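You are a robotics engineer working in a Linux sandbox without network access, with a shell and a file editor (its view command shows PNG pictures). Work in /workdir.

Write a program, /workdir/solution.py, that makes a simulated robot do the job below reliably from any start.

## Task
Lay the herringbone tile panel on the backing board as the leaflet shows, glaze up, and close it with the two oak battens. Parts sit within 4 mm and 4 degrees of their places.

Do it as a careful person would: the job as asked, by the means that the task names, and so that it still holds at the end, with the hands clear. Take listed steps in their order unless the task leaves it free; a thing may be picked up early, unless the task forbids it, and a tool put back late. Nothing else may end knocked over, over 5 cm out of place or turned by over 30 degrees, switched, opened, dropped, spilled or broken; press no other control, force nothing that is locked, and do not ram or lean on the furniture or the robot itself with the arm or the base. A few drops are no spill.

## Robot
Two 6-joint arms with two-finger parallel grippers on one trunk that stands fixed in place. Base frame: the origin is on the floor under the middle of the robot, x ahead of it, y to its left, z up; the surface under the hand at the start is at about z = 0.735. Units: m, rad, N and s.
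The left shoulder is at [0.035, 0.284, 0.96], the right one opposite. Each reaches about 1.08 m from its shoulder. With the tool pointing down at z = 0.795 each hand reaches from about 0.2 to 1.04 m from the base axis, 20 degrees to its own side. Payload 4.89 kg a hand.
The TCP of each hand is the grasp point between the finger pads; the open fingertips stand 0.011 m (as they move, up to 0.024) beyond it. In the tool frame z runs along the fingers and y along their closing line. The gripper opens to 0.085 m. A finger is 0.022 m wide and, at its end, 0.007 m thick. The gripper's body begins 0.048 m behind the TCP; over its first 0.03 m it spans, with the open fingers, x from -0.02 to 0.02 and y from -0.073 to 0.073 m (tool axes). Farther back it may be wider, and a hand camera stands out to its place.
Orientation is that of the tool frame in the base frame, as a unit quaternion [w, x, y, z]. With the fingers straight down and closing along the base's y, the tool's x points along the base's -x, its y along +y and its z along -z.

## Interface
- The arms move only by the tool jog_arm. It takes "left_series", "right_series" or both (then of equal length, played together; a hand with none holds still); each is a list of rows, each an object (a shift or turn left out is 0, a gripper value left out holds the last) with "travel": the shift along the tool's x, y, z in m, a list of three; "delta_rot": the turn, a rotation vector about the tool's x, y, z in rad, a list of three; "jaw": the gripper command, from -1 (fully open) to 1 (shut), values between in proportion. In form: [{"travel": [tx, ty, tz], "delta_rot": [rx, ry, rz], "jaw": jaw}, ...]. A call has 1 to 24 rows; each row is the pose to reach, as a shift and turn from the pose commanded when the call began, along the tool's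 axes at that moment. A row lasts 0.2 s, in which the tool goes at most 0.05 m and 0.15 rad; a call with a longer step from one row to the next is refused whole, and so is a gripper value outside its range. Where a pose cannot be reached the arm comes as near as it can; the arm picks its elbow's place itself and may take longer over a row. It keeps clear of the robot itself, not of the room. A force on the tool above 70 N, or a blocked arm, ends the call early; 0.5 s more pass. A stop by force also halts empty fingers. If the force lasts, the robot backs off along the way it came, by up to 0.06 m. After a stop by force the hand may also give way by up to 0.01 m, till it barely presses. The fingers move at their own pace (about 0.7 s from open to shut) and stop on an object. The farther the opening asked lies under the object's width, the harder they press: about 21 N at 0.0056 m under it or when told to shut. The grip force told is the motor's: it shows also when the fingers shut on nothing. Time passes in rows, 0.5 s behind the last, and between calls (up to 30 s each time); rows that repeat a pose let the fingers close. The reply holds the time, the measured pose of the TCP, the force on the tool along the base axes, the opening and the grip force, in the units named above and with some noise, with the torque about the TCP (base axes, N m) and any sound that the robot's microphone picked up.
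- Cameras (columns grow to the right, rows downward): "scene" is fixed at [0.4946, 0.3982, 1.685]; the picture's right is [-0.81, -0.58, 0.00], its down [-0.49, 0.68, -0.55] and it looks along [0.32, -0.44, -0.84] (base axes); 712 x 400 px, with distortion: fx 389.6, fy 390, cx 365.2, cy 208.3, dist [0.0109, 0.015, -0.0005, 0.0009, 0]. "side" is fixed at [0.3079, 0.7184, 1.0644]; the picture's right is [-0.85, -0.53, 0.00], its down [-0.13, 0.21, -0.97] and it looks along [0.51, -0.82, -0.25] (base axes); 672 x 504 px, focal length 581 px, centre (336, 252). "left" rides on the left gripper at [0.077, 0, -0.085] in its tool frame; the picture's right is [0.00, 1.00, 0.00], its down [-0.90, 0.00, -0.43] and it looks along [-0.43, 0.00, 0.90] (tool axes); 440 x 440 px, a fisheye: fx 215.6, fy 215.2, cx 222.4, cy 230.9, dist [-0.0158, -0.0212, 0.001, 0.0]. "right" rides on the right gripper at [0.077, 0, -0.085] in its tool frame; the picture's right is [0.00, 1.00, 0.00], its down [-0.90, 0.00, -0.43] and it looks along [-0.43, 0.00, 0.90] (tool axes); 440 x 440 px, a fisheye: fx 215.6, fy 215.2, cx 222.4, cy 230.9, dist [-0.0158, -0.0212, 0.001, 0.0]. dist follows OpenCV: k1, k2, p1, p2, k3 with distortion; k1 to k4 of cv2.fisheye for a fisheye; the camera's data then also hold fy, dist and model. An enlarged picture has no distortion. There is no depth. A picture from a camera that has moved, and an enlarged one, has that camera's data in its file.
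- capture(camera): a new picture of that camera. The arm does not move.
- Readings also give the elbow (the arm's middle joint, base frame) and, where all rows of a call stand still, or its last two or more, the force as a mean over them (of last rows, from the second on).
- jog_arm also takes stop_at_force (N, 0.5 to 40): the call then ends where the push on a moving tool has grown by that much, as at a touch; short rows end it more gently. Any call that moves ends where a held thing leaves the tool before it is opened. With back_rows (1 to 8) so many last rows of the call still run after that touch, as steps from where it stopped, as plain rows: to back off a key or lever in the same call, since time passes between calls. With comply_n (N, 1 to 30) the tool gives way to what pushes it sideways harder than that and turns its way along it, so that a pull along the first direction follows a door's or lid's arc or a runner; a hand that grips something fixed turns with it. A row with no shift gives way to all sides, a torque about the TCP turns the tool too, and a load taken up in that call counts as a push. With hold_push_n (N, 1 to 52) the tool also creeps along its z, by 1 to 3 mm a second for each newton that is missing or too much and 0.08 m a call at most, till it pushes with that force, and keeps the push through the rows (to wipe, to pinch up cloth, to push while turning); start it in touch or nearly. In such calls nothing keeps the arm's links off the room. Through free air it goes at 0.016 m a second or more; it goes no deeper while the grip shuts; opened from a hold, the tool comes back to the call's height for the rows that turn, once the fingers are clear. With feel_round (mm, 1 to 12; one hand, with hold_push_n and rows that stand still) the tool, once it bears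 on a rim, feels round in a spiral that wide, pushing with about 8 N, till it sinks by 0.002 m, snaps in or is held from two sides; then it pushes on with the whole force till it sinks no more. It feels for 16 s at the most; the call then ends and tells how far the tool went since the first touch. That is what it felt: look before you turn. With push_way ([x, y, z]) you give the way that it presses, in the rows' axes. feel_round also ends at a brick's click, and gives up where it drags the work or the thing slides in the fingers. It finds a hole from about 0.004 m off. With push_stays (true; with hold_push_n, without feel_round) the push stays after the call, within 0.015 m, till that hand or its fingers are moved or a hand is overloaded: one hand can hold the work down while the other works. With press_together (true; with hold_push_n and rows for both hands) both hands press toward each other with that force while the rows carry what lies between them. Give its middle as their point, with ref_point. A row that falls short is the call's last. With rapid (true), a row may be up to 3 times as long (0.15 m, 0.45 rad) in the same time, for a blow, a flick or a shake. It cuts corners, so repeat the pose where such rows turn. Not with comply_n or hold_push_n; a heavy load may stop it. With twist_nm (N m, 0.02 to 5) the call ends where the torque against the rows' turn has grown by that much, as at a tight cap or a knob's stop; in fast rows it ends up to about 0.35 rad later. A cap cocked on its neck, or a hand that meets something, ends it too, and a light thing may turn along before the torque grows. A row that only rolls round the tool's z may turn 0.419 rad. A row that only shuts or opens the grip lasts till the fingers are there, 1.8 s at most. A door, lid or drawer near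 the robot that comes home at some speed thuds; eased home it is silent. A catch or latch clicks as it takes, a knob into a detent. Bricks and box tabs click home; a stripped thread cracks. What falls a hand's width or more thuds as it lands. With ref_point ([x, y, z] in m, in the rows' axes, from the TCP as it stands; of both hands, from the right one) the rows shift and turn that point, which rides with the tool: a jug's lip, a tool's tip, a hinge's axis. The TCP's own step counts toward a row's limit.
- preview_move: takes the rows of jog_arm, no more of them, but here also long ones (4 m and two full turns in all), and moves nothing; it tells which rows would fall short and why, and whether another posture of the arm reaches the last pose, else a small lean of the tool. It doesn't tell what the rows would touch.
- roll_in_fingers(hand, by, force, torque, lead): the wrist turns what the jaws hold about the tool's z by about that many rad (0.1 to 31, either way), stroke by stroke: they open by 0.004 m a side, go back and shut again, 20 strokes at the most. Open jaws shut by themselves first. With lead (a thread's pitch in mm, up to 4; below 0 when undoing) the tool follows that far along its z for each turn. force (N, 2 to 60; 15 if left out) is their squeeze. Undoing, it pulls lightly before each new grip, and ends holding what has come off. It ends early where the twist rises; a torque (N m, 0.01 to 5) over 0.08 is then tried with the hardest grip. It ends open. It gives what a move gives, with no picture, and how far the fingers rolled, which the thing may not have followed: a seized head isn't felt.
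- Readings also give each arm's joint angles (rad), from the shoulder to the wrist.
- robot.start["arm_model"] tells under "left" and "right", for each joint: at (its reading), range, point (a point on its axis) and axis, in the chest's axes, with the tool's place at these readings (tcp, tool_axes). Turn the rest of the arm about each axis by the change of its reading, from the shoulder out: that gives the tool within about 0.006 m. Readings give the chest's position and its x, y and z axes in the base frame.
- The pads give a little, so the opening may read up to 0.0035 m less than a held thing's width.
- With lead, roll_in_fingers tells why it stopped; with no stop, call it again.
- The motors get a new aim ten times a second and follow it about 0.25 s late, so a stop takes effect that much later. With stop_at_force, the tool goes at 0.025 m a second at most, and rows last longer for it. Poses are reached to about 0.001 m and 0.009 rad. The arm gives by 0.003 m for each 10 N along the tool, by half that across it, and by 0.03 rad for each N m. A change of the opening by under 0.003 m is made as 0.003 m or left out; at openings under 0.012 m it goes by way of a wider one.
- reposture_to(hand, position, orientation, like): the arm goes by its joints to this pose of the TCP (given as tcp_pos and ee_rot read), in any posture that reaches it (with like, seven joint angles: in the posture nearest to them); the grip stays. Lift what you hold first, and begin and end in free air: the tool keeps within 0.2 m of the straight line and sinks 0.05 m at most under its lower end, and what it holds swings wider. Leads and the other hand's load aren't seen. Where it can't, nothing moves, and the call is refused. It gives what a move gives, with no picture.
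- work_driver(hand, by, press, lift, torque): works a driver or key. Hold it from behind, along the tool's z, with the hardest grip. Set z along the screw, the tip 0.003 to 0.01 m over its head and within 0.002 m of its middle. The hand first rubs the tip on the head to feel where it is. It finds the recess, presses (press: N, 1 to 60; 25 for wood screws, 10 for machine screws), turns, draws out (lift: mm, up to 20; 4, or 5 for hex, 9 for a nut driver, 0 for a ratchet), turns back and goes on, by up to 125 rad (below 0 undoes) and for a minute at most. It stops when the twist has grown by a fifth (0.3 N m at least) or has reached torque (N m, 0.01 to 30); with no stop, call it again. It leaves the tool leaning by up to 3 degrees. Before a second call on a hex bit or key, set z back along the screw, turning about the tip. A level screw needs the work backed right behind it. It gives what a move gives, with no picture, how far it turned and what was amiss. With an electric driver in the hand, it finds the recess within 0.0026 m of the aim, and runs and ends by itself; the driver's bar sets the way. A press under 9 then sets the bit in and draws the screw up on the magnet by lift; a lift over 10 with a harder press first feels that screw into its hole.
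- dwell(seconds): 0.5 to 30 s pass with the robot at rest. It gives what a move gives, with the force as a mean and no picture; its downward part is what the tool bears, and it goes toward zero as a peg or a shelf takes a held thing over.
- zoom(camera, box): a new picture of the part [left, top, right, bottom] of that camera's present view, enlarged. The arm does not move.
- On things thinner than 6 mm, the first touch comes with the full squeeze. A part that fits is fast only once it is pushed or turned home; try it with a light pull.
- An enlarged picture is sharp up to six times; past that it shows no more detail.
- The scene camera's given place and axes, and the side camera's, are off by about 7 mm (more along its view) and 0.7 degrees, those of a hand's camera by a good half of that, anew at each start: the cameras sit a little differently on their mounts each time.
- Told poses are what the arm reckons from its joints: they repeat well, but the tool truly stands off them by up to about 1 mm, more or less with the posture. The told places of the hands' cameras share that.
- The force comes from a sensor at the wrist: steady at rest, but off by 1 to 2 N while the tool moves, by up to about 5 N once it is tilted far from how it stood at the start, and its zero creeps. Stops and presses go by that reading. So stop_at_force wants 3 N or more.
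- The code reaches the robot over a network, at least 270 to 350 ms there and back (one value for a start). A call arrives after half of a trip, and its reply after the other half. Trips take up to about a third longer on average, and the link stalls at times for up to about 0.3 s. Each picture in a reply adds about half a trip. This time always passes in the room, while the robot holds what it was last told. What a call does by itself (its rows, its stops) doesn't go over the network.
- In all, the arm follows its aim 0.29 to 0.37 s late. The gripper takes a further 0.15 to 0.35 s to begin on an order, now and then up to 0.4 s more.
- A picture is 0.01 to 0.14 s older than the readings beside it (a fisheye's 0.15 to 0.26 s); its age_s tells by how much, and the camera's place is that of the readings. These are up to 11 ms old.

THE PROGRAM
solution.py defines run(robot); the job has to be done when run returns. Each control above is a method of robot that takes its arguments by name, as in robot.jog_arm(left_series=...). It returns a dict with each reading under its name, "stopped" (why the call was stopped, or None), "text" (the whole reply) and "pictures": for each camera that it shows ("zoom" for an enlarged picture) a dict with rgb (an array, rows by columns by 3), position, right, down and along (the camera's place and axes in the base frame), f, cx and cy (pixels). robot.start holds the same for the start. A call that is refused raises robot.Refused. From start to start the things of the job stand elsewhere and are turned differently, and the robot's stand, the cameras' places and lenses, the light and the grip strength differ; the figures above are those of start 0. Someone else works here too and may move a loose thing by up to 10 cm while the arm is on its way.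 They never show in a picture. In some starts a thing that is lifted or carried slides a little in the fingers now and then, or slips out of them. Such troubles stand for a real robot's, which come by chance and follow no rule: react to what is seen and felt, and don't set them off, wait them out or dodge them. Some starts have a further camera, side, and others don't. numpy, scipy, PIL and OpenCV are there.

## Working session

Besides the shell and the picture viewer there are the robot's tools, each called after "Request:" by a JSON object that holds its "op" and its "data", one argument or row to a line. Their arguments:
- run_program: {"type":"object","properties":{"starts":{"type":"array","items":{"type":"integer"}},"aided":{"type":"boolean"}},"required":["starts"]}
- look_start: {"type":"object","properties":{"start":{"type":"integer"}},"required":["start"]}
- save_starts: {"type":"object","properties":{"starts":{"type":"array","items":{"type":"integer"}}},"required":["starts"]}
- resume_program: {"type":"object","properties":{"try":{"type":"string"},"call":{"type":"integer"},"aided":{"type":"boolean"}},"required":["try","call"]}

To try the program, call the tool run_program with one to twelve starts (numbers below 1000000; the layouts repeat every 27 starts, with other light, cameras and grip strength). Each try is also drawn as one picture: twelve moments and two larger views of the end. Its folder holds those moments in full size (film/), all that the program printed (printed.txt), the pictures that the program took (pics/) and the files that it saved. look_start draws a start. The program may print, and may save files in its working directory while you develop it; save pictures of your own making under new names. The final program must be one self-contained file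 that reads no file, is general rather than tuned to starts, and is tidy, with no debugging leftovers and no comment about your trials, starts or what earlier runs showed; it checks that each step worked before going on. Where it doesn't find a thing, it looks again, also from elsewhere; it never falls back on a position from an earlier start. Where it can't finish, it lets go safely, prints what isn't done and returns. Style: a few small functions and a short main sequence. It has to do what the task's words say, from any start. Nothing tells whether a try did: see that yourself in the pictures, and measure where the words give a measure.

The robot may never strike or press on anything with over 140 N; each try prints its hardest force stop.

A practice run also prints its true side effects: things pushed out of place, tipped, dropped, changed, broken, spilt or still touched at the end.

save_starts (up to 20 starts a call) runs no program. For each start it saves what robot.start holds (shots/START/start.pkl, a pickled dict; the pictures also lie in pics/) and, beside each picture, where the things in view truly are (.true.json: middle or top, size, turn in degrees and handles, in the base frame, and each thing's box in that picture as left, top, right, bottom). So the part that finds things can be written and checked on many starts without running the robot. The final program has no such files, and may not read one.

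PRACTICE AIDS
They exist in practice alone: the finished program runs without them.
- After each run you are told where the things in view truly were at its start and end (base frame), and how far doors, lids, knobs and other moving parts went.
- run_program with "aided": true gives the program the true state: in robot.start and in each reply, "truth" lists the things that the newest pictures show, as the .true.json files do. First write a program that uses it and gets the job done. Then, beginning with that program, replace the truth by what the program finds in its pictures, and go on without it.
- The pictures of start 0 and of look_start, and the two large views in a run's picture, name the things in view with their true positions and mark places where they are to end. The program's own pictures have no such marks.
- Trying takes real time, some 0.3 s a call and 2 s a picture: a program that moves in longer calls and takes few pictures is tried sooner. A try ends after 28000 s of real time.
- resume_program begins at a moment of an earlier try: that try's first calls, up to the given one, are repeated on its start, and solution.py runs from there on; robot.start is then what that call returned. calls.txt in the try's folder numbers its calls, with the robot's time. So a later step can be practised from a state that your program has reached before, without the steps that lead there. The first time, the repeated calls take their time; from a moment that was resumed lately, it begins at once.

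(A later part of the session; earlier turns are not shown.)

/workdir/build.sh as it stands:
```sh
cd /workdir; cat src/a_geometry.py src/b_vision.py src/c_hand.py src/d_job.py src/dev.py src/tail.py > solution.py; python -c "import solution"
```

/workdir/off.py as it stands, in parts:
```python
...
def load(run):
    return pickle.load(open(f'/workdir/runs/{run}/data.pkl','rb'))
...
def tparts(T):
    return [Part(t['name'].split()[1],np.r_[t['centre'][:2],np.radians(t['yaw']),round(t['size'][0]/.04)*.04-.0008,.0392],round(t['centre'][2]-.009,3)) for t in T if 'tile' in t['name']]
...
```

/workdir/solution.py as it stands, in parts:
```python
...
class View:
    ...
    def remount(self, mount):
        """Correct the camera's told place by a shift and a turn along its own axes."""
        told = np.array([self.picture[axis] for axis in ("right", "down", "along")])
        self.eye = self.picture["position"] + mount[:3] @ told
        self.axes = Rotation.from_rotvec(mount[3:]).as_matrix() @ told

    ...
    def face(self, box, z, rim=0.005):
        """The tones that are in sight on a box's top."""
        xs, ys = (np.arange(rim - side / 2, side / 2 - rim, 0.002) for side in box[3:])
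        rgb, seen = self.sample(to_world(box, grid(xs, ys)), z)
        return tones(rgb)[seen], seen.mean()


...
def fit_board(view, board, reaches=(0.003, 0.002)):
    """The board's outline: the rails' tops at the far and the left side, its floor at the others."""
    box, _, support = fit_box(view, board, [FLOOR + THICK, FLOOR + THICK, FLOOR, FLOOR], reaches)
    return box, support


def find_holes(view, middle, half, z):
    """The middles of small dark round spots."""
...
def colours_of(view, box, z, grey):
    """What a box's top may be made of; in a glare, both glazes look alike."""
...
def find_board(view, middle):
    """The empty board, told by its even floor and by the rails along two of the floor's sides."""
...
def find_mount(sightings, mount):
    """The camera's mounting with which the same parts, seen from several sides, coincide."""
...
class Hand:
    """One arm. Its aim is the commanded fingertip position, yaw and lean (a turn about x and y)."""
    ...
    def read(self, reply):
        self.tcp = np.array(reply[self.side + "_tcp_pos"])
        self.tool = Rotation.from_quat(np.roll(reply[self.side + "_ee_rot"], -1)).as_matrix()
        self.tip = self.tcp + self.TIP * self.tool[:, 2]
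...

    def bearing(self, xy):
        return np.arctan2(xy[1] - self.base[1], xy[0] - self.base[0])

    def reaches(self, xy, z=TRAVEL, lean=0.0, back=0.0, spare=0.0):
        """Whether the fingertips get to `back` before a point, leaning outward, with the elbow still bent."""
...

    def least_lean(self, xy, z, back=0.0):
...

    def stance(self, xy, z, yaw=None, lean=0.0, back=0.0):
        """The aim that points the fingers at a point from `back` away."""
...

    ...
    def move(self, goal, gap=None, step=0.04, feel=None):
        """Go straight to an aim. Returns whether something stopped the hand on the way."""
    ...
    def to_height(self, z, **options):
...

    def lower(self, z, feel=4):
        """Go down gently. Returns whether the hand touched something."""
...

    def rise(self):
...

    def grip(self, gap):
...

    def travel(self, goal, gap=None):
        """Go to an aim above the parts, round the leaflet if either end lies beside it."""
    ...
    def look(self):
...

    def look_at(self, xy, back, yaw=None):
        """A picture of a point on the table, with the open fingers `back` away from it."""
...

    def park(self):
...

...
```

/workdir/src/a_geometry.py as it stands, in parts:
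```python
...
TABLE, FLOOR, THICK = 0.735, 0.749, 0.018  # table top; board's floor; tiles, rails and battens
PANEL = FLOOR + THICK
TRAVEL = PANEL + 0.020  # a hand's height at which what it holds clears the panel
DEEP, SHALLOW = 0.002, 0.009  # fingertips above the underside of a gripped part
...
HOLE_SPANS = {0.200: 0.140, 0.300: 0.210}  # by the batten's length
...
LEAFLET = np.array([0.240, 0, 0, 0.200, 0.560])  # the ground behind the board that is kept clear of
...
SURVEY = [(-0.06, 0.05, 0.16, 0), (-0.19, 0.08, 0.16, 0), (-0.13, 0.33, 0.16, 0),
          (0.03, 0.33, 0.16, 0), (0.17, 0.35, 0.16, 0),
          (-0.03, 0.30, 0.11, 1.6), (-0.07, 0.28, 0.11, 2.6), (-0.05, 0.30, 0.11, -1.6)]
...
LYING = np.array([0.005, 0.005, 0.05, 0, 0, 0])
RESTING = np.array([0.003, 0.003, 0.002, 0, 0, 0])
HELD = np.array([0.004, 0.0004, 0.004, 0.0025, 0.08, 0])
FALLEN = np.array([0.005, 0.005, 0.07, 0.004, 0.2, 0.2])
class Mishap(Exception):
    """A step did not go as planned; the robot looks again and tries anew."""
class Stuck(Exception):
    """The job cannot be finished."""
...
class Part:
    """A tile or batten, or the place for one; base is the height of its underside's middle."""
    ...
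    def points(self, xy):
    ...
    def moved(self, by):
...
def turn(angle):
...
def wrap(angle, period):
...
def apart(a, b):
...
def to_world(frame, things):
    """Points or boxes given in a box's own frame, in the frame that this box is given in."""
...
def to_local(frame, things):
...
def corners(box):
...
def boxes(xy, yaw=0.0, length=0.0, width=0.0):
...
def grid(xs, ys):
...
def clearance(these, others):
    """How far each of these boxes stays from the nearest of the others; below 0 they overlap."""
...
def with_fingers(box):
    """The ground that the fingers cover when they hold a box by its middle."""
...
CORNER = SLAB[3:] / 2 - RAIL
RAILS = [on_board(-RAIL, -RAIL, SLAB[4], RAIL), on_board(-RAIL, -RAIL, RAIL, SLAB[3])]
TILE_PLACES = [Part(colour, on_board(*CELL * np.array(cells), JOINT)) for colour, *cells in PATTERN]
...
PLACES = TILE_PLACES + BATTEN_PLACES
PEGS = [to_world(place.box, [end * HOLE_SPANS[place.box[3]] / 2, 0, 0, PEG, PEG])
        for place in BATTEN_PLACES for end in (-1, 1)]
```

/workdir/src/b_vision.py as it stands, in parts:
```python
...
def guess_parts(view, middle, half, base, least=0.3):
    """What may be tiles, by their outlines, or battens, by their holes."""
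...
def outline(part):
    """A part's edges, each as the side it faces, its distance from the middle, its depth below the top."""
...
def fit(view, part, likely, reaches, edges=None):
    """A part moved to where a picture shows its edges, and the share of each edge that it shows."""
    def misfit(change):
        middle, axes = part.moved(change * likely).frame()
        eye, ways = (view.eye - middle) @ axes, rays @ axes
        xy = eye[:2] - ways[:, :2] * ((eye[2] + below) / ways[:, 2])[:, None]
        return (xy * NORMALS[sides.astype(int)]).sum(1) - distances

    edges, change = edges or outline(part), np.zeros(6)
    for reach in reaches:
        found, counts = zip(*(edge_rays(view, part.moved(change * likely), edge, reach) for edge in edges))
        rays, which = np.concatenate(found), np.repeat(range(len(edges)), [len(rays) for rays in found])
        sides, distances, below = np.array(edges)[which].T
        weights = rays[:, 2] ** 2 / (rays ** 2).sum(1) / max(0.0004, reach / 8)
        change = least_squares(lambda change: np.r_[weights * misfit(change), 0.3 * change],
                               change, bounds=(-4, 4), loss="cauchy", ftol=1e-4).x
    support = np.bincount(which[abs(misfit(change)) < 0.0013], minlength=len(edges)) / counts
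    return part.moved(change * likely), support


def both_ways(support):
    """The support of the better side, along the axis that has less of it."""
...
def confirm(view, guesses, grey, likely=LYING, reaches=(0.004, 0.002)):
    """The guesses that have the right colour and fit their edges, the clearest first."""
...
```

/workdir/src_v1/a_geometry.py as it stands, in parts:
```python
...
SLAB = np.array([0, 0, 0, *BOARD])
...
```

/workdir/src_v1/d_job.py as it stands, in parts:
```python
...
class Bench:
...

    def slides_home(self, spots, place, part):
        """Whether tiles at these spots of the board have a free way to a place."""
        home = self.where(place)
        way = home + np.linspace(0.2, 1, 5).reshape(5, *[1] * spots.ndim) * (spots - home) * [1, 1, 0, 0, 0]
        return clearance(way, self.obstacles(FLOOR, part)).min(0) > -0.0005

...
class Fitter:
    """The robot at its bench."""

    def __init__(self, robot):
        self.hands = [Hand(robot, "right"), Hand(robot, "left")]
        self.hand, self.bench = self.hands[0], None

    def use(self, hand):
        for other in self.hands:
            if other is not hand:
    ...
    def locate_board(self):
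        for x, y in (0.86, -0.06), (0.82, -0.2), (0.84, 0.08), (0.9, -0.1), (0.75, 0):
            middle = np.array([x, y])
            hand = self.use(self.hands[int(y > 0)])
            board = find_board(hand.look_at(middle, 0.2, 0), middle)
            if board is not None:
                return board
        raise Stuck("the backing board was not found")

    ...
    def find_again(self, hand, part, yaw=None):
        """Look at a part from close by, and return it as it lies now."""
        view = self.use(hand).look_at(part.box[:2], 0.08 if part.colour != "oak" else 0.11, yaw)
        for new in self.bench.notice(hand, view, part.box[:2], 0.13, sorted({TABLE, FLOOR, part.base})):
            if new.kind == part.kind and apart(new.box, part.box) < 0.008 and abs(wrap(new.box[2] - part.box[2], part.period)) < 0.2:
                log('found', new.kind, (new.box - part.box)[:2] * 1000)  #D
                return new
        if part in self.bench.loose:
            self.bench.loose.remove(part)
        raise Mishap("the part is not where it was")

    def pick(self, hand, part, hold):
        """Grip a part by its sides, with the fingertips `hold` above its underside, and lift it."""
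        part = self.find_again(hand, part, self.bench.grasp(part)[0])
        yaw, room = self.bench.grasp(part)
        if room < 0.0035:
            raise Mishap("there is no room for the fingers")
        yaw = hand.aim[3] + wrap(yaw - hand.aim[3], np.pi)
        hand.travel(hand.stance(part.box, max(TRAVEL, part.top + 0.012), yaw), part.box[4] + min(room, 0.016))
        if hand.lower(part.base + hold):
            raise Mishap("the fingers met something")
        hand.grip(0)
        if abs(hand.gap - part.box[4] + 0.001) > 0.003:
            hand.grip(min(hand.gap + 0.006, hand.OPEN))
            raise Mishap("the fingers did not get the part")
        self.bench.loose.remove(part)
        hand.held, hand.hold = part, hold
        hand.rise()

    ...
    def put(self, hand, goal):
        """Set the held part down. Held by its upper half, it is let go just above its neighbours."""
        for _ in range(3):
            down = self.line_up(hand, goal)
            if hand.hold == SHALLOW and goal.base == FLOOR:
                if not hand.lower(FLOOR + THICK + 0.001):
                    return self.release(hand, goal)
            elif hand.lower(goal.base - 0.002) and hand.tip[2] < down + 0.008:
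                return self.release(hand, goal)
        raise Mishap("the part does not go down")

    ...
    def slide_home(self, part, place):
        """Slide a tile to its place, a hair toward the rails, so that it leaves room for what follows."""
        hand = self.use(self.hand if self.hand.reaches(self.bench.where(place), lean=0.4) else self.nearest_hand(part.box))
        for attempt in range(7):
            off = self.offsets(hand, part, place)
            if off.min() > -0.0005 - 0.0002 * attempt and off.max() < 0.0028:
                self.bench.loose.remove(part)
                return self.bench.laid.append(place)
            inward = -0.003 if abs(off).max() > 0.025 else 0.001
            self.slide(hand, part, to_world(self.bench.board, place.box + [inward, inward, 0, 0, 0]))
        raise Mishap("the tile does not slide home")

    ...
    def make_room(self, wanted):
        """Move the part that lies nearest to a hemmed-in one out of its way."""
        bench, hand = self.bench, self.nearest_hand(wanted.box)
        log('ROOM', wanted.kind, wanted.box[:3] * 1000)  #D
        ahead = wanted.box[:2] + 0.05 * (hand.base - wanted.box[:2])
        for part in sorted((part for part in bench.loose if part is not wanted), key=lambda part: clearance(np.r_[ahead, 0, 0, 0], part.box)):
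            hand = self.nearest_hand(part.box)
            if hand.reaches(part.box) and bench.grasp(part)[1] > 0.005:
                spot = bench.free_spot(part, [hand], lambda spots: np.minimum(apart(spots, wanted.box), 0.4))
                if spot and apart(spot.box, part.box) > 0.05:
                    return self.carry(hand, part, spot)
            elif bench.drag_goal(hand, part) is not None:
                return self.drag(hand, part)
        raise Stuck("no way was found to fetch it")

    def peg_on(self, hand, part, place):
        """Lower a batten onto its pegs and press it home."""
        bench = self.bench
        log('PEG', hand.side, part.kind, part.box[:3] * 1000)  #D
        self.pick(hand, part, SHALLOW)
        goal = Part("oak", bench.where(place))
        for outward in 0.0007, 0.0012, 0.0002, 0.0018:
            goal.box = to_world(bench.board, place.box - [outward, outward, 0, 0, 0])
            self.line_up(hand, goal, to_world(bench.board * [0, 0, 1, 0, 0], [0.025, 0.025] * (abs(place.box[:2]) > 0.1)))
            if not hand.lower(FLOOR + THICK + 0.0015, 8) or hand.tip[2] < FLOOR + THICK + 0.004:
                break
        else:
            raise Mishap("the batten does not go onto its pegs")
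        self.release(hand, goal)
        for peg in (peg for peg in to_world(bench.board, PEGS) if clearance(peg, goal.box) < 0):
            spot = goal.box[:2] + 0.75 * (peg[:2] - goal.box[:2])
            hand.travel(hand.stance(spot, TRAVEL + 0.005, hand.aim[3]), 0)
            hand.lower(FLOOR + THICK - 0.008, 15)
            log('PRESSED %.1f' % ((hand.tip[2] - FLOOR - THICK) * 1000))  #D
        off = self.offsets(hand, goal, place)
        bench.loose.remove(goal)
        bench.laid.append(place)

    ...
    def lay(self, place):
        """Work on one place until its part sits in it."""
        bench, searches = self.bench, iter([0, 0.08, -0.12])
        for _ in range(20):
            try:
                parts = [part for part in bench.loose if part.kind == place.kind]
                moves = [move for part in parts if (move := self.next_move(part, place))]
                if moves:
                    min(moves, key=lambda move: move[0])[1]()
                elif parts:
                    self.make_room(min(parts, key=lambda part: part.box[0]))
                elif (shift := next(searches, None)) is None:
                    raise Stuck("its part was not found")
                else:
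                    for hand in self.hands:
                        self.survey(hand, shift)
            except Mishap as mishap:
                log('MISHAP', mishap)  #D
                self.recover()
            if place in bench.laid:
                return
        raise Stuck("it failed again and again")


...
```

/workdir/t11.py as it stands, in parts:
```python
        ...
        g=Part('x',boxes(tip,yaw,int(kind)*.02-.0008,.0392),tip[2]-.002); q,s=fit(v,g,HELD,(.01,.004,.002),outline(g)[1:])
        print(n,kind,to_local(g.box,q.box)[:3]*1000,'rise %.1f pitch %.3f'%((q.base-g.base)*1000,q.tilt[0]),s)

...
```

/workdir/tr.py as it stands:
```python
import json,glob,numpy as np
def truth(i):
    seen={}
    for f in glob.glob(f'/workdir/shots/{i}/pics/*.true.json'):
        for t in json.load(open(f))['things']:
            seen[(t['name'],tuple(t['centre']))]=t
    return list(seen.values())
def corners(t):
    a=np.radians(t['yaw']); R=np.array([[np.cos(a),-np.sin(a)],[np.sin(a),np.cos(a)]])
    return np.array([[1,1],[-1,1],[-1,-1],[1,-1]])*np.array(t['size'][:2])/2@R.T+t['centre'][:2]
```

```bash
cd /workdir; sed -i 's/HELD = np.array(\[0.004, 0.0004, 0.004/HELD = np.array([0.004, 0.0008, 0.004/' src/a_geometry.py
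cat > src/d_bench.py <<'EOF'

# ---------------------------------------------------------------- what lies where, and what can go where

class Bench:
    """The board, the loose parts and the places that are filled, as last seen."""

    def __init__(self, board):
        self.board, self.leaflet = board, to_world(board, LEAFLET)
        self.loose, self.laid, self.shunned, self.ground = [], [], [], None

    def where(self, place, inward=0.0):
        return to_world(self.board, place.box + [inward, inward, 0, 0, 0])

    def missing(self):
        wanted = Counter(place.kind for place in PLACES if place not in self.laid)
        return wanted - Counter(part.kind for part in self.loose)

    def level(self, box):
        """The height of what bears a part that lies flat there."""
        return FLOOR if clearance(boxes(box), self.board) < 0 else TABLE

    def above(self, z, without=None):
        """The boxes of the board and of the loose parts that rise above a height."""
        built = to_world(self.board, RAILS + PEGS + [place.box for place in self.laid])
        fixed = [self.board] if z < FLOOR else list(built) if z < PANEL else []
        return fixed + [part.box for part in self.loose if part is not without and part.top > z]

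    def obstacles(self, z, without=None):
        return self.above(z + 0.002, without) + [self.leaflet]

    def on_table(self, spots):
        """Whether boxes lie within the ground that the board and the parts took up at first."""
        return self.ground.find_simplex(spots[..., :2]) >= 0

    def mark_ground(self):
        self.ground = Delaunay(np.r_[corners(self.board), [part.box[:2] for part in self.loose]])

    def notice(self, view, grey, middle, half):
        """Take in the loose parts that a picture shows near a point, and return them."""
        known, self.loose = self.loose, []
        near = [part for part in known if apart(part.box, middle) < half]
        levels = [TABLE, FLOOR] if clearance(boxes(middle), self.board) < half else [TABLE]
        guesses = [part for part in near if part.flat]
        guesses += [guess for base in levels for guess in guess_parts(view, middle, half, base)]
        for part in confirm(view, [guess for guess in guesses if guess.base == self.level(guess.box)], grey):
            self.admit(part)
        seen = list(self.loose)
        self.loose += [part for part in known if (part.flat or part not in near)
                       and clearance(part.box, [new.box for new in seen]) > -0.005]
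        if self.ground and self.missing():
            seen += self.notice_fallen(view, grey, middle, half, [part for part in near if not part.flat])
        return seen

    def notice_fallen(self, view, grey, middle, half, guesses):
        """Take in missing parts that lean or lie on something else."""
        for base in np.arange(TABLE + 0.004, PANEL + 0.005, 0.008):
            guesses += [guess for guess in guess_parts(view, middle, half, base, 0.2) if guess.kind in self.missing()]
        seen = []
        for part in confirm(view, guesses, grey, FALLEN, (0.008, 0.004, 0.002)):
            if abs(part.base - self.level(part.box)) < 0.0045:
                part = Part(part.colour, part.box, self.level(part.box))
            if part.base >= self.level(part.box) and part.kind in self.missing() and self.admit(part):
                log('FALLEN', part.kind, part.box[:3] * 1000, '%.4f' % part.base, np.array(part.tilt) * 1000)  #D
                seen.append(part)
        return seen

    def admit(self, part):
        """Note a part unless something else is known to be there."""
        fits = clearance(part.box, self.above(part.top - 0.006)) > -0.005
        if fits:
            self.loose.append(part)
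        return fits

    def forget(self, part):
        self.loose = [other for other in self.loose if other is not part]

    def grasp(self, part):
        """The yaw of the hand that leaves most room beside the fingers, and that room."""
        yaws = wrap(part.box[2] + np.arange(0, 3, part.period), np.pi)
        others = self.obstacles(part.base if part.flat else part.base + SHALLOW + 0.002, part)
        rooms = clearance(with_fingers(boxes(part.box, yaws, *part.box[3:])), others)
        best = np.argmax(np.minimum(rooms, 0.012) - 0.001 * abs(yaws))
        return yaws[best], rooms[best]

    def slides_home(self, spots, place, part):
        """Whether tiles at these spots of the board have a free way to a place."""
        shares = np.linspace(0.2, 1, 5).reshape(5, *[1] * spots.ndim)
        way = self.where(place) + shares * (spots - self.where(place)) * [1, 1, 0, 0, 0]
        return clearance(way, self.obstacles(FLOOR, part)).min(0) > -0.002 ** (spots.ndim / 2 + 0.5) - 0.0005

    def landing(self, hand, part, place):
        """Where a hand can set a tile down beside its place; the last one is let into its gap."""
        offsets = grid(np.r_[2:20, 20:100:4], np.arange(2, 20)).reshape(-1, 2) / 1000
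        yaws = place.box[2] + np.arange(0, 3, place.period)
        local = boxes(place.box[:2] - offsets, yaws[:, None], *place.box[3:]).reshape(-1, 5)
        spots, others = to_world(self.board, local), self.obstacles(FLOOR, part)
        room = clearance(spots, others)
        if place is not TILE_PLACES[-1]:
            room = np.minimum(room, clearance(with_fingers(spots), others) - 0.002)
        usable = (room > 0.0028) & hand.reaches(spots) & (abs(local[:, :2]) < CORNER).all(1)
        usable &= self.slides_home(spots, place, part)
        score = np.where(usable, np.minimum(room, 0.005) - 0.1 * apart(local, place.box), -1)
        return Part(part.colour, spots[score.argmax()]) if usable.any() else None

    def free_spot(self, part, hands, liking):
        """The best liked spot of the table, clear of everything, that these hands reach."""
        low, high = self.ground.min_bound, self.ground.max_bound
        xy = grid(*(np.arange(low[i], high[i], 0.01) for i in range(2))).reshape(-1, 2)
        spots = boxes(xy, np.array([[0], [np.pi / 2]]), *part.box[3:]).reshape(-1, 5)
        spots = spots[self.on_table(spots) & np.all([hand.reaches(spots, spare=0.008) for hand in hands], 0)]
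        others = self.obstacles(TABLE, part) + self.shunned
        room = np.minimum(clearance(spots, others), clearance(with_fingers(spots), others) - 0.002)
        score = np.where(room > 0.006, np.minimum(room, 0.02) + 0.03 * liking(spots), -1)
        return Part(part.colour, spots[score.argmax()], TABLE) if (score > -1).any() else None

    def drag_goal(self, hand, part):
        """The nearest spot to which a part can be slid in a straight line and then be gripped."""
        lengths, angles = np.arange(0.005, 0.26, 0.005), np.radians(np.arange(0, 360, 10))
        xy = part.box[:2] + lengths[:, None, None] * np.c_[np.cos(angles), np.sin(angles)]
        spots, others = boxes(xy, *part.box[2:]), self.obstacles(self.level(part.box), part)
        free = [clearance(spots, other) > min(0.005, clearance(part.box, other) - 0.0005) for other in others]
        room = np.max([clearance(with_fingers(spots + [0, 0, yaw, 0, 0]), others)
                       for yaw in np.arange(0, 3, part.period)], 0)
        borne = clearance(boxes(xy), self.board) < -0.01 if part.base == FLOOR else self.on_table(spots)
        good = np.logical_and.accumulate(np.all(free, 0)) & borne & (room > 0.009) & hand.reaches(xy, spare=0.008)
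        cost = np.where(good, lengths[:, None] - 2 * np.minimum(clearance(spots, others), 0.02), 1)
        return spots.reshape(-1, 5)[cost.argmin()] if good.any() else None

EOF
python - <<'EOF'
s=open('/workdir/src/d_bench.py').read()
s=s.replace('''    def slides_home(self, spots, place, part):''','''    def slides_home(self, spots, place, part, graze=0.0005):''').replace("> -0.002 ** (spots.ndim / 2 + 0.5) - 0.0005","> -graze")
open('/workdir/src/d_bench.py','w').write(s)
EOF
cat > src/e_job.py <<'EOF'

# ---------------------------------------------------------------- the work

class Fitter:
    """The robot at its bench."""

    def __init__(self, robot):
        self.hands = [Hand(robot, "right"), Hand(robot, "left")]
        self.hand, self.bench = self.hands[0], None

    def use(self, hand):
        for other in self.hands:
            if other is not hand:
                other.park()
        self.hand = hand
        return hand

    def nearest_hand(self, xy):
        return min(self.hands, key=lambda hand: apart(hand.base, xy))

    # looking

    def locate_board(self, guess, laid=()):
        for shift in (0, 0), (-0.04, -0.14), (-0.02, 0.14), (0.04, -0.04), (-0.11, 0.04):
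            middle = guess[:2] + shift
            hand = self.use(self.hand if self.hand.reaches(middle, lean=0.4) else self.nearest_hand(middle))
            board = find_board(hand.look_at(middle, 0.18, 0), middle, laid)
            if board is not None:
                return board
        raise Stuck("the backing board was not found")

    def survey(self, hand, shift=0.0):
        """Pictures of the hand's side of the table, each with the point that it looks at."""
        self.use(hand)
        spots = [self.bench.board[:2] + [x + shift / 2, hand.sign * (y + shift)] for x, y, _, _ in SURVEY]
        return [(hand.look_at(spot, back, -hand.sign * yaw), spot) for spot, (_, _, back, yaw) in zip(spots, SURVEY)]

    def calibrate(self, hand, views):
        """True up a hand's camera: its colours by the board's floor, its mounting by the parts."""
        hand.grey = np.median(views[0][0].face(Part("board", self.bench.board, FLOOR - THICK), 0.04)[0], 0)
        guesses = [guess_parts(view, spot, 0.22, TABLE) for view, spot in views]
        for _ in range(2):
            sightings = [(view, part) for (view, _), parts in zip(views, guesses)
                         for part in confirm(view, parts, hand.grey, reaches=(0.005, 0.002))]
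            hand.mount = find_mount(sightings, hand.mount)
            for view, _ in views:
                view.remount(hand.mount)
        self.bench.board = fit_board(views[0][0], self.bench.board, LYING, (0.009, 0.005, 0.003))[0]
        log('calibrated', hand.side, hand.mount * 1000, self.bench.board[:3] * 1000)  #D

    def take_stock(self):
        """Find the board and the parts."""
        self.bench = bench = Bench(self.locate_board(np.array([0.85, -0.05])))
        for hand in self.hands:
            hand.lane = bench.board[0] + 0.03
            views = self.survey(hand)
            self.calibrate(hand, views)
            for view, spot in views:
                bench.notice(view, hand.grey, spot, 0.22)
        if not bench.loose:
            raise Stuck("no parts were found")
        bench.mark_ground()
        log('STOCK', bench.board[:3] * 1000, bench.missing(), len(bench.loose))  #D
        DEV['stock'] = (bench.board.copy(), [(p.colour, p.box.copy()) for p in bench.loose])  #D

    def search(self, kind, shift):
        """Look over the board and the table until a part of this kind is seen."""
        log('SEARCH', kind, shift)  #D
        for hand in sorted(self.hands, key=lambda hand: hand is not self.hand):
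            for view, spot in self.survey(hand, shift):
                self.bench.notice(view, hand.grey, spot, 0.22)
            if any(part.kind == kind for part in self.bench.loose):
                return

    def find_again(self, hand, part, yaw=None):
        """Look at a part from close by, and return it as it lies now."""
        back = (0.11 if part.colour == "oak" else 0.08) + part.base - TABLE
        view = self.use(hand).look_at(part.box[:2], back, yaw)
        self.bench.loose = [replace(other) if other is part else other for other in self.bench.loose]
        seen = self.bench.notice(view, hand.grey, part.box[:2], 0.13)
        for new in seen:
            turned = abs(wrap(new.box[2] - part.box[2], part.period))
            if new.kind == part.kind and apart(new.box, part.box) < 0.01 and turned < 0.2:
                log('found', new.kind, (new.box - part.box)[:2] * 1000)  #D
                return new
        self.bench.loose = [other for other in self.bench.loose if other.box is not part.box]
        raise Mishap("the part is not where it was")

    def measure(self, hand, part, place):
        """How far each corner of a part on the board lies toward the rails from where it belongs."""
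        bench = self.bench
        view = hand.look_at(part.box[:2], 0.11)
        board, board_support = fit_board(view, bench.board)
        seen, support = fit(view, part, LYING, (0.005, 0.003, 0.002))
        log('board', board[:3] * 1000, board_support, 'part moved', (seen.box - part.box)[:3] * 1000, support, colours_of(view, seen, hand.grey))  #D
        if min(both_ways(support), both_ways(board_support)) < 0.45 or part.colour not in colours_of(view, seen, hand.grey):
            bench.forget(part)
            raise Mishap("the part or the board is not where it should be")
        bench.board, part.box, local = board, seen.box, to_local(board, seen.box)
        local[2] = place.box[2] + wrap(local[2] - place.box[2], place.period)
        log('OFF', place.kind, (local - place.box)[:3] * 1000, true_off(part, place))  #D
        return corners(local) - corners(place.box)

    # handling

    def pick(self, hand, part, hold):
        """Grip a part by its sides, with the fingertips `hold` above its underside, and lift it."""
        part = self.find_again(hand, part, self.bench.grasp(part)[0])
        yaw, room = self.bench.grasp(part)
        if room < 0.0035:
            raise Mishap("there is no room for the fingers")
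        hand.hold = hold if part.flat else SHALLOW
        yaw, z = hand.aim[3] + wrap(yaw - hand.aim[3], np.pi), part.base + hand.hold
        hand.travel(hand.stance(part.box, max(TRAVEL, part.top + 0.015), yaw), part.box[4] + min(room, 0.016))
        if not hand.lower(z, z + (0.003 if part.flat else 0.006)):
            raise Mishap("the fingers met something")
        hand.grip(0)
        self.bench.forget(part)
        if abs(hand.gap - part.box[4] + 0.001) > 0.003:
            hand.grip(hand.gap + 0.006)
            raise Mishap("the fingers did not get the part")
        hand.held = part
        hand.rise(max(TRAVEL + hand.hold - DEEP + 0.01 * (part.colour == "oak"), z + 0.02))

    def in_hand(self, hand, view):
        """The held part as a picture shows it, or None."""
        part = Part(hand.held.colour, boxes(hand.pose, hand.pose[3], *hand.held.box[3:]), hand.pose[2] - hand.hold)
        seen, support = fit(view, part, HELD, (0.01, 0.004, 0.002), outline(part)[1:])
        if part.colour == "oak":
            hole = seen.points(np.array([-HOLE_SPANS[part.box[3]] / 2, 0]))
            shifts = [to_local(np.r_[hole[:2], seen.box[2]], xy) for xy in find_holes(view, hole, 0.03, hole[2])]
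            shifts = [shift for shift in shifts if abs(shift[1]) < 0.003]
            log('hole', np.array(shifts) * 1000)  #D
            support[1] = len(shifts) == 1
            seen = seen.moved(np.r_[shifts[0][0], np.zeros(5)]) if support[1] else seen
        log('held', to_local(part.box, seen.box)[:3] * 1000, 'rise %.1f pitch %.3f' % ((seen.base - part.base) * 1000, seen.tilt[0]), support)  #D
        return seen if support[1] > 0.5 else None

    def line_up(self, hand, goal):
        """Bring the held part over a goal by sight. Returns how far it hangs below the fingertips."""
        bench, z = self.bench, hand.aim[2]
        yaw = hand.aim[3] + wrap(goal.box[2] - hand.aim[3], np.pi)
        hand.travel(hand.stance(goal.box, z, yaw if abs(yaw) < 2 else wrap(yaw, np.pi)))
        view = hand.look()
        held = self.in_hand(hand, view)
        if held is None and goal.base == TABLE:
            return hand.hold + 0.008
        if held is None:
            raise Mishap("the part has shifted in the fingers")
        if goal.base == FLOOR:
            local = to_local(bench.board, goal.box)
            bench.board, support = fit_board(view, bench.board)
            log('board', bench.board[:3] * 1000, support)  #D
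            goal.box = to_world(bench.board, local)
        hang = hand.pose[2] - held.base + abs(held.tilt[0]) * held.box[3] / 2
        wanted = np.r_[goal.box[:2], held.box[2] + wrap(goal.box[2] - held.box[2], np.pi)]
        x, y, yaw = to_world(wanted, to_local(held.box, hand.pose[[0, 1, 3]]))
        hand.travel(np.array([x, y, z, yaw, 0, 0]))
        return hang

    def release(self, hand, goal):
        hand.held = None
        hand.grip(goal.box[4] + 0.005)
        self.bench.loose.append(goal)
        hand.rise()

    def put(self, hand, goal):
        """Set the held part down. Held by its upper half, it is let go with the fingers above the panel."""
        z = hand.aim[2]
        for _ in range(3):
            down = goal.base + self.line_up(hand, goal)
            above_panel = hand.hold == SHALLOW and goal.base == FLOOR
            if hand.lower(*((PANEL + 0.001, PANEL + 0.004) if above_panel else (down - 0.004, down + 0.007))):
                return self.release(hand, goal)
            hand.rise(z)
        if goal.base == TABLE:
            self.bench.shunned.append(goal.box)
        raise Mishap("the part does not go down")

    def carry(self, hand, part, goal, hold=DEEP):
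        log('CARRY', hand.side, part.kind, part.box[:3] * 1000, '->', goal.box[:3] * 1000, goal.base)  #D
        self.pick(hand, part, hold)
        self.put(hand, goal)

    def put_aside(self, hand):
        log('ASIDE', hand.side, hand.held.kind)  #D
        goal = self.bench.free_spot(hand.held, [hand], lambda spots: -apart(spots, hand.pose))
        if goal is None:
            raise Stuck("there is no room to put a part down")
        hand.rise(TRAVEL + hand.hold + 0.01)
        self.put(hand, goal)

    def slide(self, hand, part, goal):
        """Press the shut fingers on a part and take it along to a goal."""
        lean = max(hand.least_lean(box, part.top) for box in (part.box, goal))
        twist = np.clip(wrap(goal[2] - part.box[2], part.period), -0.3, 0.3)
        start = hand.stance(part.box, part.top, lean=lean)
        if lean:
            start[:3] += 0.011 * np.r_[np.cos(lean) * turn(start[3])[:, 0], np.sin(lean)]
        hand.travel(start + [0, 0, 0.018, 0, 0, 0], 0)
        if not hand.lower(start[2] - 0.008, start[2] + 0.006) or hand.pose[2] < start[2] - 0.006:
            self.bench.forget(part)
            raise Mishap("the fingers did not find the part's top")
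        hand.to_height(hand.aim[2] - 0.0025)
        wanted = goal[:2] + turn(twist) @ (hand.pose[:2] - part.box[:2])
        end = np.r_[hand.aim[:2] + wanted - hand.pose[:2], hand.aim[2], hand.aim[3] + twist, turn(twist) @ hand.aim[4:]]
        hand.move(end, step=0.005, feel=15)
        part.box = np.r_[goal[:2] + hand.pose[:2] - wanted, part.box[2] + twist, part.box[3:]]
        hand.to_height(start[2] + 0.03)

    def drag(self, hand, part):
        """Slide a part that is out of reach or hemmed in to where it can be gripped."""
        log('DRAG', hand.side, part.kind, part.box[:3] * 1000)  #D
        part = self.find_again(hand, part)
        goal = self.bench.drag_goal(hand, part)
        if goal is not None:
            self.slide(hand, part, goal)
            self.bench.notice(hand.look_at(part.box[:2], 0.1), hand.grey, part.box[:2], 0.13)

    def slide_home(self, part, place):
        """Slide a tile into its place and a little toward the rails, which leaves room for what follows."""
        bench = self.bench
        hand = self.use(self.hand if self.hand.reaches(bench.where(place), lean=0.4) else self.nearest_hand(part.box))
        least = np.minimum(0.008 * (CORNER - corners(place.box)) - 0.001, 0.0003)
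        for attempt in range(7):
            off = self.measure(hand, part, place)
            if (off > least - 0.0002 * attempt).all() and off.max() < 0.0032:
                bench.forget(part)
                return bench.laid.append(place)
            self.slide(hand, part, bench.where(place, -0.003 if abs(off).max() > 0.025 else 0.002))
        raise Mishap("the tile does not slide home")

    def peg_on(self, hand, part, place):
        """Lower a batten onto its pegs and press it home."""
        bench = self.bench
        log('PEG', hand.side, part.kind, part.box[:3] * 1000)  #D
        self.pick(hand, part, SHALLOW)
        z = hand.aim[2]
        for outward in 0.0006, 0.0012, 0.0, 0.0018:
            goal = Part("oak", bench.where(place, -outward))
            self.line_up(hand, goal)
            if hand.lower(PANEL + 0.001, PANEL + 0.004, 10):
                break
            hand.rise(z)
        else:
            raise Mishap("the batten does not go onto its pegs")
        self.release(hand, goal)
        for end in -1, 1:
            spot = to_world(goal.box, [end * 0.38 * HOLE_SPANS[place.box[3]], 0])
            hand.travel(hand.stance(spot, TRAVEL + 0.005, hand.aim[3]), 0)
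            seated = hand.lower(PANEL - 0.008, PANEL + 0.002, 15)
            log('PRESSED', seated, '%.1f' % ((hand.pose[2] - PANEL) * 1000))  #D
        self.measure(hand, goal, place)
        bench.forget(goal)
        bench.laid.append(place)

    # deciding

    def next_move(self, part, place):
        """The step that brings a part nearer to its place, with its cost, or None."""
        bench, home = self.bench, self.bench.where(place)
        if part.base == FLOOR and part.colour != "oak" and apart(part.box, home) < 0.12:
            if abs(wrap(part.box[2] - home[2], part.period)) < 0.15 and bench.slides_home(part.box, place, part, 0.003):
                return -1, lambda: self.slide_home(part, place)
        cost = 0.1 * part.box[0] - 5 * (part.base > TABLE)
        pickers = [hand for hand in self.hands if hand.reaches(part.box) and bench.grasp(part)[1] > 0.005]
        if not pickers:
            hand = self.nearest_hand(part.box)
            return None if bench.drag_goal(hand, part) is None else (cost + 1.5, lambda: self.drag(hand, part))
        for hand in pickers if part.flat else []:
            if part.colour == "oak" and hand.reaches(home, TRAVEL + 0.017):
                return cost, lambda: self.peg_on(hand, part, place)
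            if part.colour != "oak" and (goal := bench.landing(hand, part, place)):
                hold = SHALLOW if place is TILE_PLACES[-1] else DEEP
                return cost + apart(goal.box, home), lambda: self.carry(hand, part, goal, hold)
        spot = bench.free_spot(part, self.hands if part.flat else pickers[:1], lambda spots: -apart(spots, part.box))
        return spot and (cost + 1, lambda: self.carry(pickers[0], part, spot))

    def make_room(self, wanted):
        """Move the part that lies nearest to a hemmed-in one out of its way."""
        bench = self.bench
        log('ROOM', wanted.kind, wanted.box[:3] * 1000)  #D
        before = boxes(0.95 * wanted.box[:2] + 0.05 * self.nearest_hand(wanted.box).base)
        others = [part for part in bench.loose if part is not wanted]
        for part in sorted(others, key=lambda part: clearance(before, part.box)):
            hand = self.nearest_hand(part.box)
            if hand.reaches(part.box) and bench.grasp(part)[1] > 0.005:
                spot = bench.free_spot(part, [hand], lambda spots: np.minimum(apart(spots, wanted.box), 0.4))
                if spot and apart(spot.box, part.box) > 0.05:
                    return self.carry(hand, part, spot)
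            elif bench.drag_goal(hand, part) is not None:
                return self.drag(hand, part)
        raise Stuck("no way was found to fetch a part")

    def recover(self):
        """After a mishap, put down what is held and look again at the board and at where it happened."""
        hand, bench, spot = self.hand, self.bench, self.hand.pose[:2]
        if hand.held:
            self.put_aside(hand)
        hand.rise(TRAVEL + 0.02)
        if clearance(boxes(spot), bench.board) < 0.1:
            bench.board = self.locate_board(bench.board, bench.laid)
        for yaw in 0, 1.2, -1.2:
            view = self.use(hand).look_at(spot, 0.15, hand.bearing(spot) + yaw)
            bench.notice(view, hand.grey, spot, 0.16)
            if not bench.missing():
                break

    def lay(self, place):
        """Work on one place until its part sits in it."""
        bench, shifts, upset = self.bench, [0, 0.08, -0.12], False
        log('PLACE', PLACES.index(place), place.kind)  #D
        for _ in range(30):
            try:
                if upset:
                    self.recover()
                upset, parts = False, [part for part in bench.loose if part.kind == place.kind]
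                moves = [move for part in parts if (move := self.next_move(part, place))]
                if moves:
                    min(moves, key=lambda move: move[0])[1]()
                elif parts:
                    self.make_room(min(parts, key=lambda part: part.box[0]))
                elif shifts:
                    self.search(place.kind, shifts.pop(0))
                else:
                    raise Stuck("a part was not found")
            except Mishap as mishap:
                log('MISHAP', mishap)  #D
                upset = True
            if place in bench.laid:
                return
        raise Stuck("a part could not be brought to its place")

    def let_go(self):
        """Set down whatever is still held and take both hands clear."""
        hand = self.hand
        if hand.held:
            hand.held = None
            hand.lower(TABLE + DEEP, PANEL + THICK)
            hand.grip(hand.gap + 0.005)
        hand.park()


def run(robot):
    fitter = Fitter(robot)
    try:
        fitter.take_stock()
        for place in PLACES:
            fitter.lay(place)
    except (Stuck, Mishap, robot.Refused) as reason:
        left = [place for place in PLACES if not fitter.bench or place not in fitter.bench.laid]
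        print(f"Not done, as {reason}. Still to lay:", ", ".join("%s %d cm" % place.kind for place in left))
    fitter.let_go()
EOF
cat > src/dev.py <<'EOF'


import pickle, time, traceback
np.set_printoptions(precision=1, suppress=True, linewidth=250)
PICS, DEV = [], dict(clock=0, truth=None, n=0, lines=[])
def log(*a):
    DEV['lines'].append(' '.join(str(x) for x in ('%6.1f c%d' % (DEV['clock'], DEV['n']), *a)))
def trace(h, goal, gap, feel, r):
    DEV['clock'] = r['clock']
    extra = [k + ':' + str(v)[:80] for k, v in r.items() if not k.startswith(('left', 'right', 'chest', 'text', 'truth', 'pictures', 'stopped', 'clock'))]
    log('   mv', h.side[0], h.pose[:3] * 1000, 'err', (h.pose - goal) * 1000, 'yaw %.2f lean %.2f' % (goal[3], np.hypot(*goal[4:])), 'gap', gap and round(gap, 4), h.gap, 'f', h.robot.last[h.side + '_wrist_force'], 'q3 %.2f' % r[h.side + '_joint angles'][3], ('touch' if 'as much as was asked' in r['stopped'] else 'STOP ' + r['stopped']) if r['stopped'] else '', *extra)
def record(h, picture):
    p = dict(picture); p['rgb'] = cv2.imencode('.png', p['rgb'][..., ::-1])[1]
    PICS.append(dict(side=h.side, pic=p, tcp=h.tcp, tool=h.tool, gap=h.gap, mount=h.mount, grey=h.grey, clock=DEV['clock'], truth=DEV['truth'], call=DEV['n']))
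    log('   pic', len(PICS) - 1)
class Spy:
    def __init__(s, robot): s._r = robot; s.start = robot.start; s.Refused = robot.Refused; DEV['truth0'] = robot.start.get('truth')
    def __getattr__(s, name):
        def call(**k):
            r = getattr(s._r, name)(**k); DEV['n'] += 1; s.last = r
            if 'truth' in r: DEV['truth'] = r['truth']
            return r
        return call
def dump():
    open('log.txt', 'w').write('\n'.join(DEV['lines']) + '\n')
    pickle.dump(dict(pics=PICS, truth0=DEV.get('truth0'), stock=DEV.get('stock')), open('data.pkl', 'wb'))
def true_off(part, place):
    T = [t for t in DEV['truth'] or [] if np.hypot(*(np.array(t['centre'][:2]) - part.box[:2])) < .015]
    return 'truth-seen %s tilt %s' % ((np.array(T[0]['centre'][:2]) - part.box[:2]) * 1000, T[0]['tilt']) if T else ''
EOF
cat > src/tail.py <<'EOF'
real_run = run
def run(robot):
    try: real_run(Spy(robot))
    except Exception: log(traceback.format_exc()); print(traceback.format_exc())
    print(Counter(l.split('MISHAP')[1] for l in DEV['lines'] if 'MISHAP' in l))
    dump()
EOF
echo 'cd /workdir; cat src/[a-e]_*.py src/dev.py src/tail.py > solution.py; python -c "import solution"' > build.sh; sh build.sh; cat plan_test.py; cat t4.py; nproc
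```

```text
from off import *
from tr import truth
import pickle
class R: start=pickle.load(open('shots/0/start.pkl','rb'))
class F(Fitter):
    def use(s,h): s.hand=h; return h
    def carry(s,hand,part,goal,hold=DEEP):
        s.ev.append(hand.side[0].upper() if goal.base==FLOOR else 'h'); s.bench.loose.remove(part); s.bench.loose.append(goal); s.hand=hand
    def drag(s,hand,part): s.ev.append('d'); part.box=s.bench.drag_goal(hand,part)
    def make_room(s,w): s.ev.append('!'); Fitter.make_room(s,w)
    def slide_home(s,part,place):
        d=apart(part.box,s.bench.where(place)); s.ev.append('%d '%(d*100) if d>.025 else ' '); s.bench.loose.remove(part); s.bench.laid.append(place)
    def peg_on(s,hand,part,place): s.ev.append('P'+hand.side[0]); s.bench.loose.remove(part); s.bench.laid.append(place)
    def survey(s,*a): pass
def layout(k,rng):
    T=tparts(truth(k)); ys=np.array([t.box[1] for t in T]); 
    best=max(np.arange(-.245,.06,.05),key=lambda y:clearance(np.r_[.85,y,0,.24,.32],[t.box for t in T]))
    b=Bench(np.r_[.85,best,0,.24,.32]); b.loose=T
    for c,L,W,xr,yr in (('oak',.3,.02,(.62,.71),(-.15,.15)),('oak',.2,.02,(.6,.71),(-.2,.2)),('green',.0392,.0392,(.75,1.05),(.2,.4))):
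        for n in range(20000):
            box=np.r_[rng.uniform(*xr),best+rng.uniform(*yr),np.pi/2+rng.normal()*.08 if c=='oak' else rng.uniform(0,3),L,W]
            if clearance(box,[t.box for t in b.loose]+[to_world(b.board,SLAB)])>.018-n*1e-6: break
        b.loose.append(Part(c,box,TABLE))
    g=[to_world(b.board,SLAB)]+[p.box for p in b.loose]; b.top=Delaunay(np.concatenate([corners(g[0])]+[x[None,:2] for x in g]))
    return b
for k in range(27):
    f=F(R); f.bench=layout(k,np.random.default_rng(k+int(sys.argv[1]))); f.ev=[]; t=time.time()
    try:
        for p in TILE_PLACES+BATTEN_PLACES: f.lay(p)
    except Stuck as e: f.ev.append('STUCK '+str(e))
    print('%2d %5.2f %.0fs'%(k,f.bench.board[1],time.time()-t),''.join(f.ev),flush=True)
from off import *
rows=[]; ims=[]; W={}
for k in map(int,sys.argv[1:]):
    D=load(f'010_start{k}'); P=D['pics']; T=tparts(D['truth0']); V=[view(p) for p in P]
    b=find_board(V[0],(.84,-.08)); print('start',k,'board',None if b is None else b[:3]*1000)
    if b is None: continue
    allp=[]
    for side,idx in (('right',range(1,8)),('left',range(8,15))):
        grey=np.median(V[idx[0]].face(b,FLOOR,.04)[0],0); t=time.time()
        sight=[(V[i],p) for i in idx for p in find_parts(V[i],V[i].tcp[:2],.22,TABLE,grey)]
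        dt=time.time()-t
        m=find_mount(sight,np.zeros(6))
        for i in idx: V[i].remount(m)
        s2=[(V[i],p) for i in idx for p in find_parts(V[i],V[i].tcp[:2],.22,TABLE,grey)]
        err=[]
        for v,p in s2:
            allp.append(p); t=min(T,key=lambda t:apart(t.box,p.box))
            if apart(t.box,p.box)<.025:
                err.append((p.box-t.box)[:2]*1000)
                if t.kind!=p.kind: print('   WRONG',t.kind,p.kind,p.box*1000)
        bb,sup=fit_board(V[idx[0]],b,(.008,.003,.002))
        err=np.array(err); print(' ',side,DEV['lines'][-1][9:70],len(s2),'%.1fs'%dt,'err',err.mean(0),'sd',err.std(0),'max',abs(err).max(0),'board',bb[:3]*1000,sup)
    cnt=[sum(apart(t.box,p.box)<.01 for p in allp) for t in T]
    print('  seen min',min(cnt),'extra',{(p.colour[0],*np.int32(p.box[[0,1,3]]*100).tolist()) for p in allp if min(apart(t.box,p.box) for t in T)>.02 and p.colour!='oak'}, 'oak',[p.kind[1] for p in allp if p.colour=='oak'])
2
```

```bash
cd /workdir; python - <<'EOF'
s=open('src/e_job.py').read()
s=s.replace('''        self.bench.loose = [replace(other) if other is part else other for other in self.bench.loose]
        seen = self.bench.notice(view, hand.grey, part.box[:2], 0.13)
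        for new in seen:
''','''        for new in self.bench.notice(view, hand.grey, part.box[:2], 0.13):
''').replace('''        self.bench.loose = [other for other in self.bench.loose if other.box is not part.box]
''','''        self.bench.forget(part)
''')
open('src/e_job.py','w').write(s)
s=open('src/d_bench.py').read()
s=s.replace('''        for part in confirm(view, [guess for guess in guesses if guess.base == self.level(guess.box)], grey):
            self.admit(part)
''','''        guesses = [guess for guess in guesses if guess.base == self.level(guess.box) and self.has_room(guess)]
        for part in confirm(view, guesses, grey):
            if self.has_room(part):
                self.loose.append(part)
''').replace('''and self.admit(part):
''','''and self.has_room(part):
''').replace('''                seen.append(part)
        return seen
''','''                self.loose.append(part)
                seen.append(part)
        return seen
''').replace('''    def admit(self, part):
        """Note a part unless something else is known to be there."""
        fits = clearance(part.box, self.above(part.top - 0.006)) > -0.005
        if fits:
            self.loose.append(part)
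        return fits
''','''    def has_room(self, part):
        """Whether nothing else is known to be where a part seems to be."""
        return clearance(part.box, self.above(part.top - 0.006)) > -0.005
''')
open('src/d_bench.py','w').write(s)
s=open('plan_test.py').read()
s=s.replace("    def survey(s,*a): pass","    def search(s,*a): pass").replace("s.ev.append('d'); part.box=s.bench.drag_goal(hand,part)","s.ev.append('d'); part.box=s.bench.drag_goal(hand,part)")
s=s.replace("g=[to_world(b.board,SLAB)]+[p.box for p in b.loose]; b.top=Delaunay(np.concatenate([corners(g[0])]+[x[None,:2] for x in g]))","b.mark_ground()")
open('plan_test.py','w').write(s)
EOF
cat > t4.py <<'EOF'
from off import *
class R: start=pickle.load(open('shots/0/start.pkl','rb'))
for k in map(int,sys.argv[1:]):
    D=load(f'010_start{k}'); P=D['pics']; T=tparts(D['truth0']); V=[view(p,np.zeros(6)) for p in P]
    f=Fitter(R); f.bench=b=Bench(find_board(V[0],np.r_[.84,-.08],[])); t=time.time()
    for h,idx in zip(f.hands,(range(1,8),range(8,15))):
        vs=[(V[i],V[i].tcp[:2]) for i in idx]; f.calibrate(h,vs)
        for v,s in vs: b.notice(v,h.grey,s,.22)
    err=np.array([(p.box-t.box)[:2]*1000 for t in T for p in b.loose if apart(t.box,p.box)<.02 and p.kind==t.kind])
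    print(k,b.board[:3]*1000,len(b.loose),b.missing(),len(err),'err',err.mean(0),err.std(0),abs(err).max(0),'%.0fs'%(time.time()-t),flush=True)
EOF
(python plan_test.py 0 > /tmp/plan.txt 2>&1 &) ; python t4.py 0 1 2 3 4 5 6 7 8; cat /tmp/plan.txt
```

```text
0 [849.9 -95.3  -1.4] 18 Counter({('oak', 30): 1}) 16 err [0.3 0.3] [1.2 0.6] [2.1 1.3] 33s
1 [850.5  55.6  -0.5] 17 Counter({('oak', 20): 1, ('oak', 30): 1}) 16 err [-0.6 -0.2] [1.3 0.4] [2.  0.9] 29s
2 [849.1 -45.2   2. ] 18 Counter({('oak', 30): 1}) 16 err [0.3 0.3] [1.1 0.9] [1.7 1.8] 28s
3 [850.3 -94.6  -1.9] 17 Counter({('oak', 20): 1, ('oak', 30): 1}) 16 err [ 0.8 -0.1] [0.7 0.3] [1.8 0.6] 29s
4 [850.7 -43.5  -1.5] 18 Counter({('oak', 30): 1}) 16 err [0.8 0.4] [0.6 0.9] [1.6 1.9] 30s
5 [850.1 -45.7   4.3] 18 Counter({('green', 4): 1}) 16 err [-0.1 -0.1] [0.3 0.7] [0.7 1.4] 29s
6 [850.3 -43.7   1.9] 19 Counter() 16 err [-0.  -0.6] [0.4 1.4] [0.9 2.4] 28s
7 [849.2  90.8  -2.2] 18 Counter({('green', 4): 1}) 16 err [-0.2  0.9] [1.1 1.1] [1.7 2.3] 28s
8 [ 849.8 -144.1    0.2] 19 Counter() 16 err [-0.2 -0.5] [0.6 0.8] [1.6 1.4] 28s
 0 -0.10 1s L6 R3 R L dR R R R R hR R R dhR R hR dL dR PrPr
 1  0.05 1s L L2 L L L hL L R L L3 R3 R4 R dR R L dL PrPr
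 2 -0.05 1s hL3 R6 L R dR R L R R R dR dR dhR hR R L dhR PrPr
 3 -0.10 1s R7 R3 R L L R L R R R R dhR R R hR L dR PrPr
 4 -0.05 1s L3 R6 L L R R R L R R hR R dhR dR R dL R PrPr
 5 -0.05 1s L3 R6 L L R R R R R L9 dhR R dhR R R L dR PrPr
 6 -0.05 1s hL3 R6 L R R R R R R R hR dR hR dhR R L dhR PrPr
 7  0.05 1s hL L2 L L hL hL L R L L3 R3 R4 dL6 L R R dL PrPr
 8 -0.15 1s R5 R R L R R L R R R R dR dhR dR R R dhR PrPr
 9 -0.05 1s L3 R6 L L R R R R R L9 dhR R dhR dR R L dR PrPr
10 -0.10 1s R7 R3 R L R dR R R R R dhR dhR hR R hR L dR PrPr
11  0.00 1s L L4 L L R R R R R L5 L9 R dhR R R R dR PrPr
12 -0.05 1s L3 R6 L L R R R R R L9 hR R dhR R R L dR PrPr
13  0.00 1s L L4 R7 L L R R R R L5 dL9 dR R R R dL dR PrPr
14 -0.10 1s L6 R3 R L R R R R R R hR R dhR dR hR L dR PrPr
15 -0.05 1s hL3 R6 L R R dL R R R R hR dR dhR hR R L dR PrPr
16  0.00 1s hL L4 L L L R R R L R dL9 dR dR dR R R dL PrPr
17 -0.15 1s R5 R R R R R L R R R R dR dhR hR R hR dhR PrPr
18 -0.05 1s L3 R6 L L dL R R L R R dhR R dR R R L dR PrPr
19 -0.05 1s hL3 R6 L L L R R R R !d!hdL9 hR R dR R R L dR PrPr
20 -0.05 1s hL3 R6 L R dL R L R R R dR R dR hR R L dhR PrPr
21 -0.15 1s R5 R R L R dL R R R R hR dR dhR R R hR dR PrPr
22 -0.10 1s R7 R3 R L dR R R R R R hR dhR dhR R hR L dR PrPr
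23 -0.05 1s hL3 R6 L L L dR R R R R dhR dhR R R R L dR PrPr
24 -0.15 1s R5 R R L R R R R R R !d!hdhR R dhR R R R dR PrPr
25 -0.05 1s hL3 R6 L R L dR L R R L9 R dhR dR dhR R L dR PrPr
26 -0.15 1s R5 R R R R R R R R R hR dhR !hdhR R hR hR dR PrPr
```

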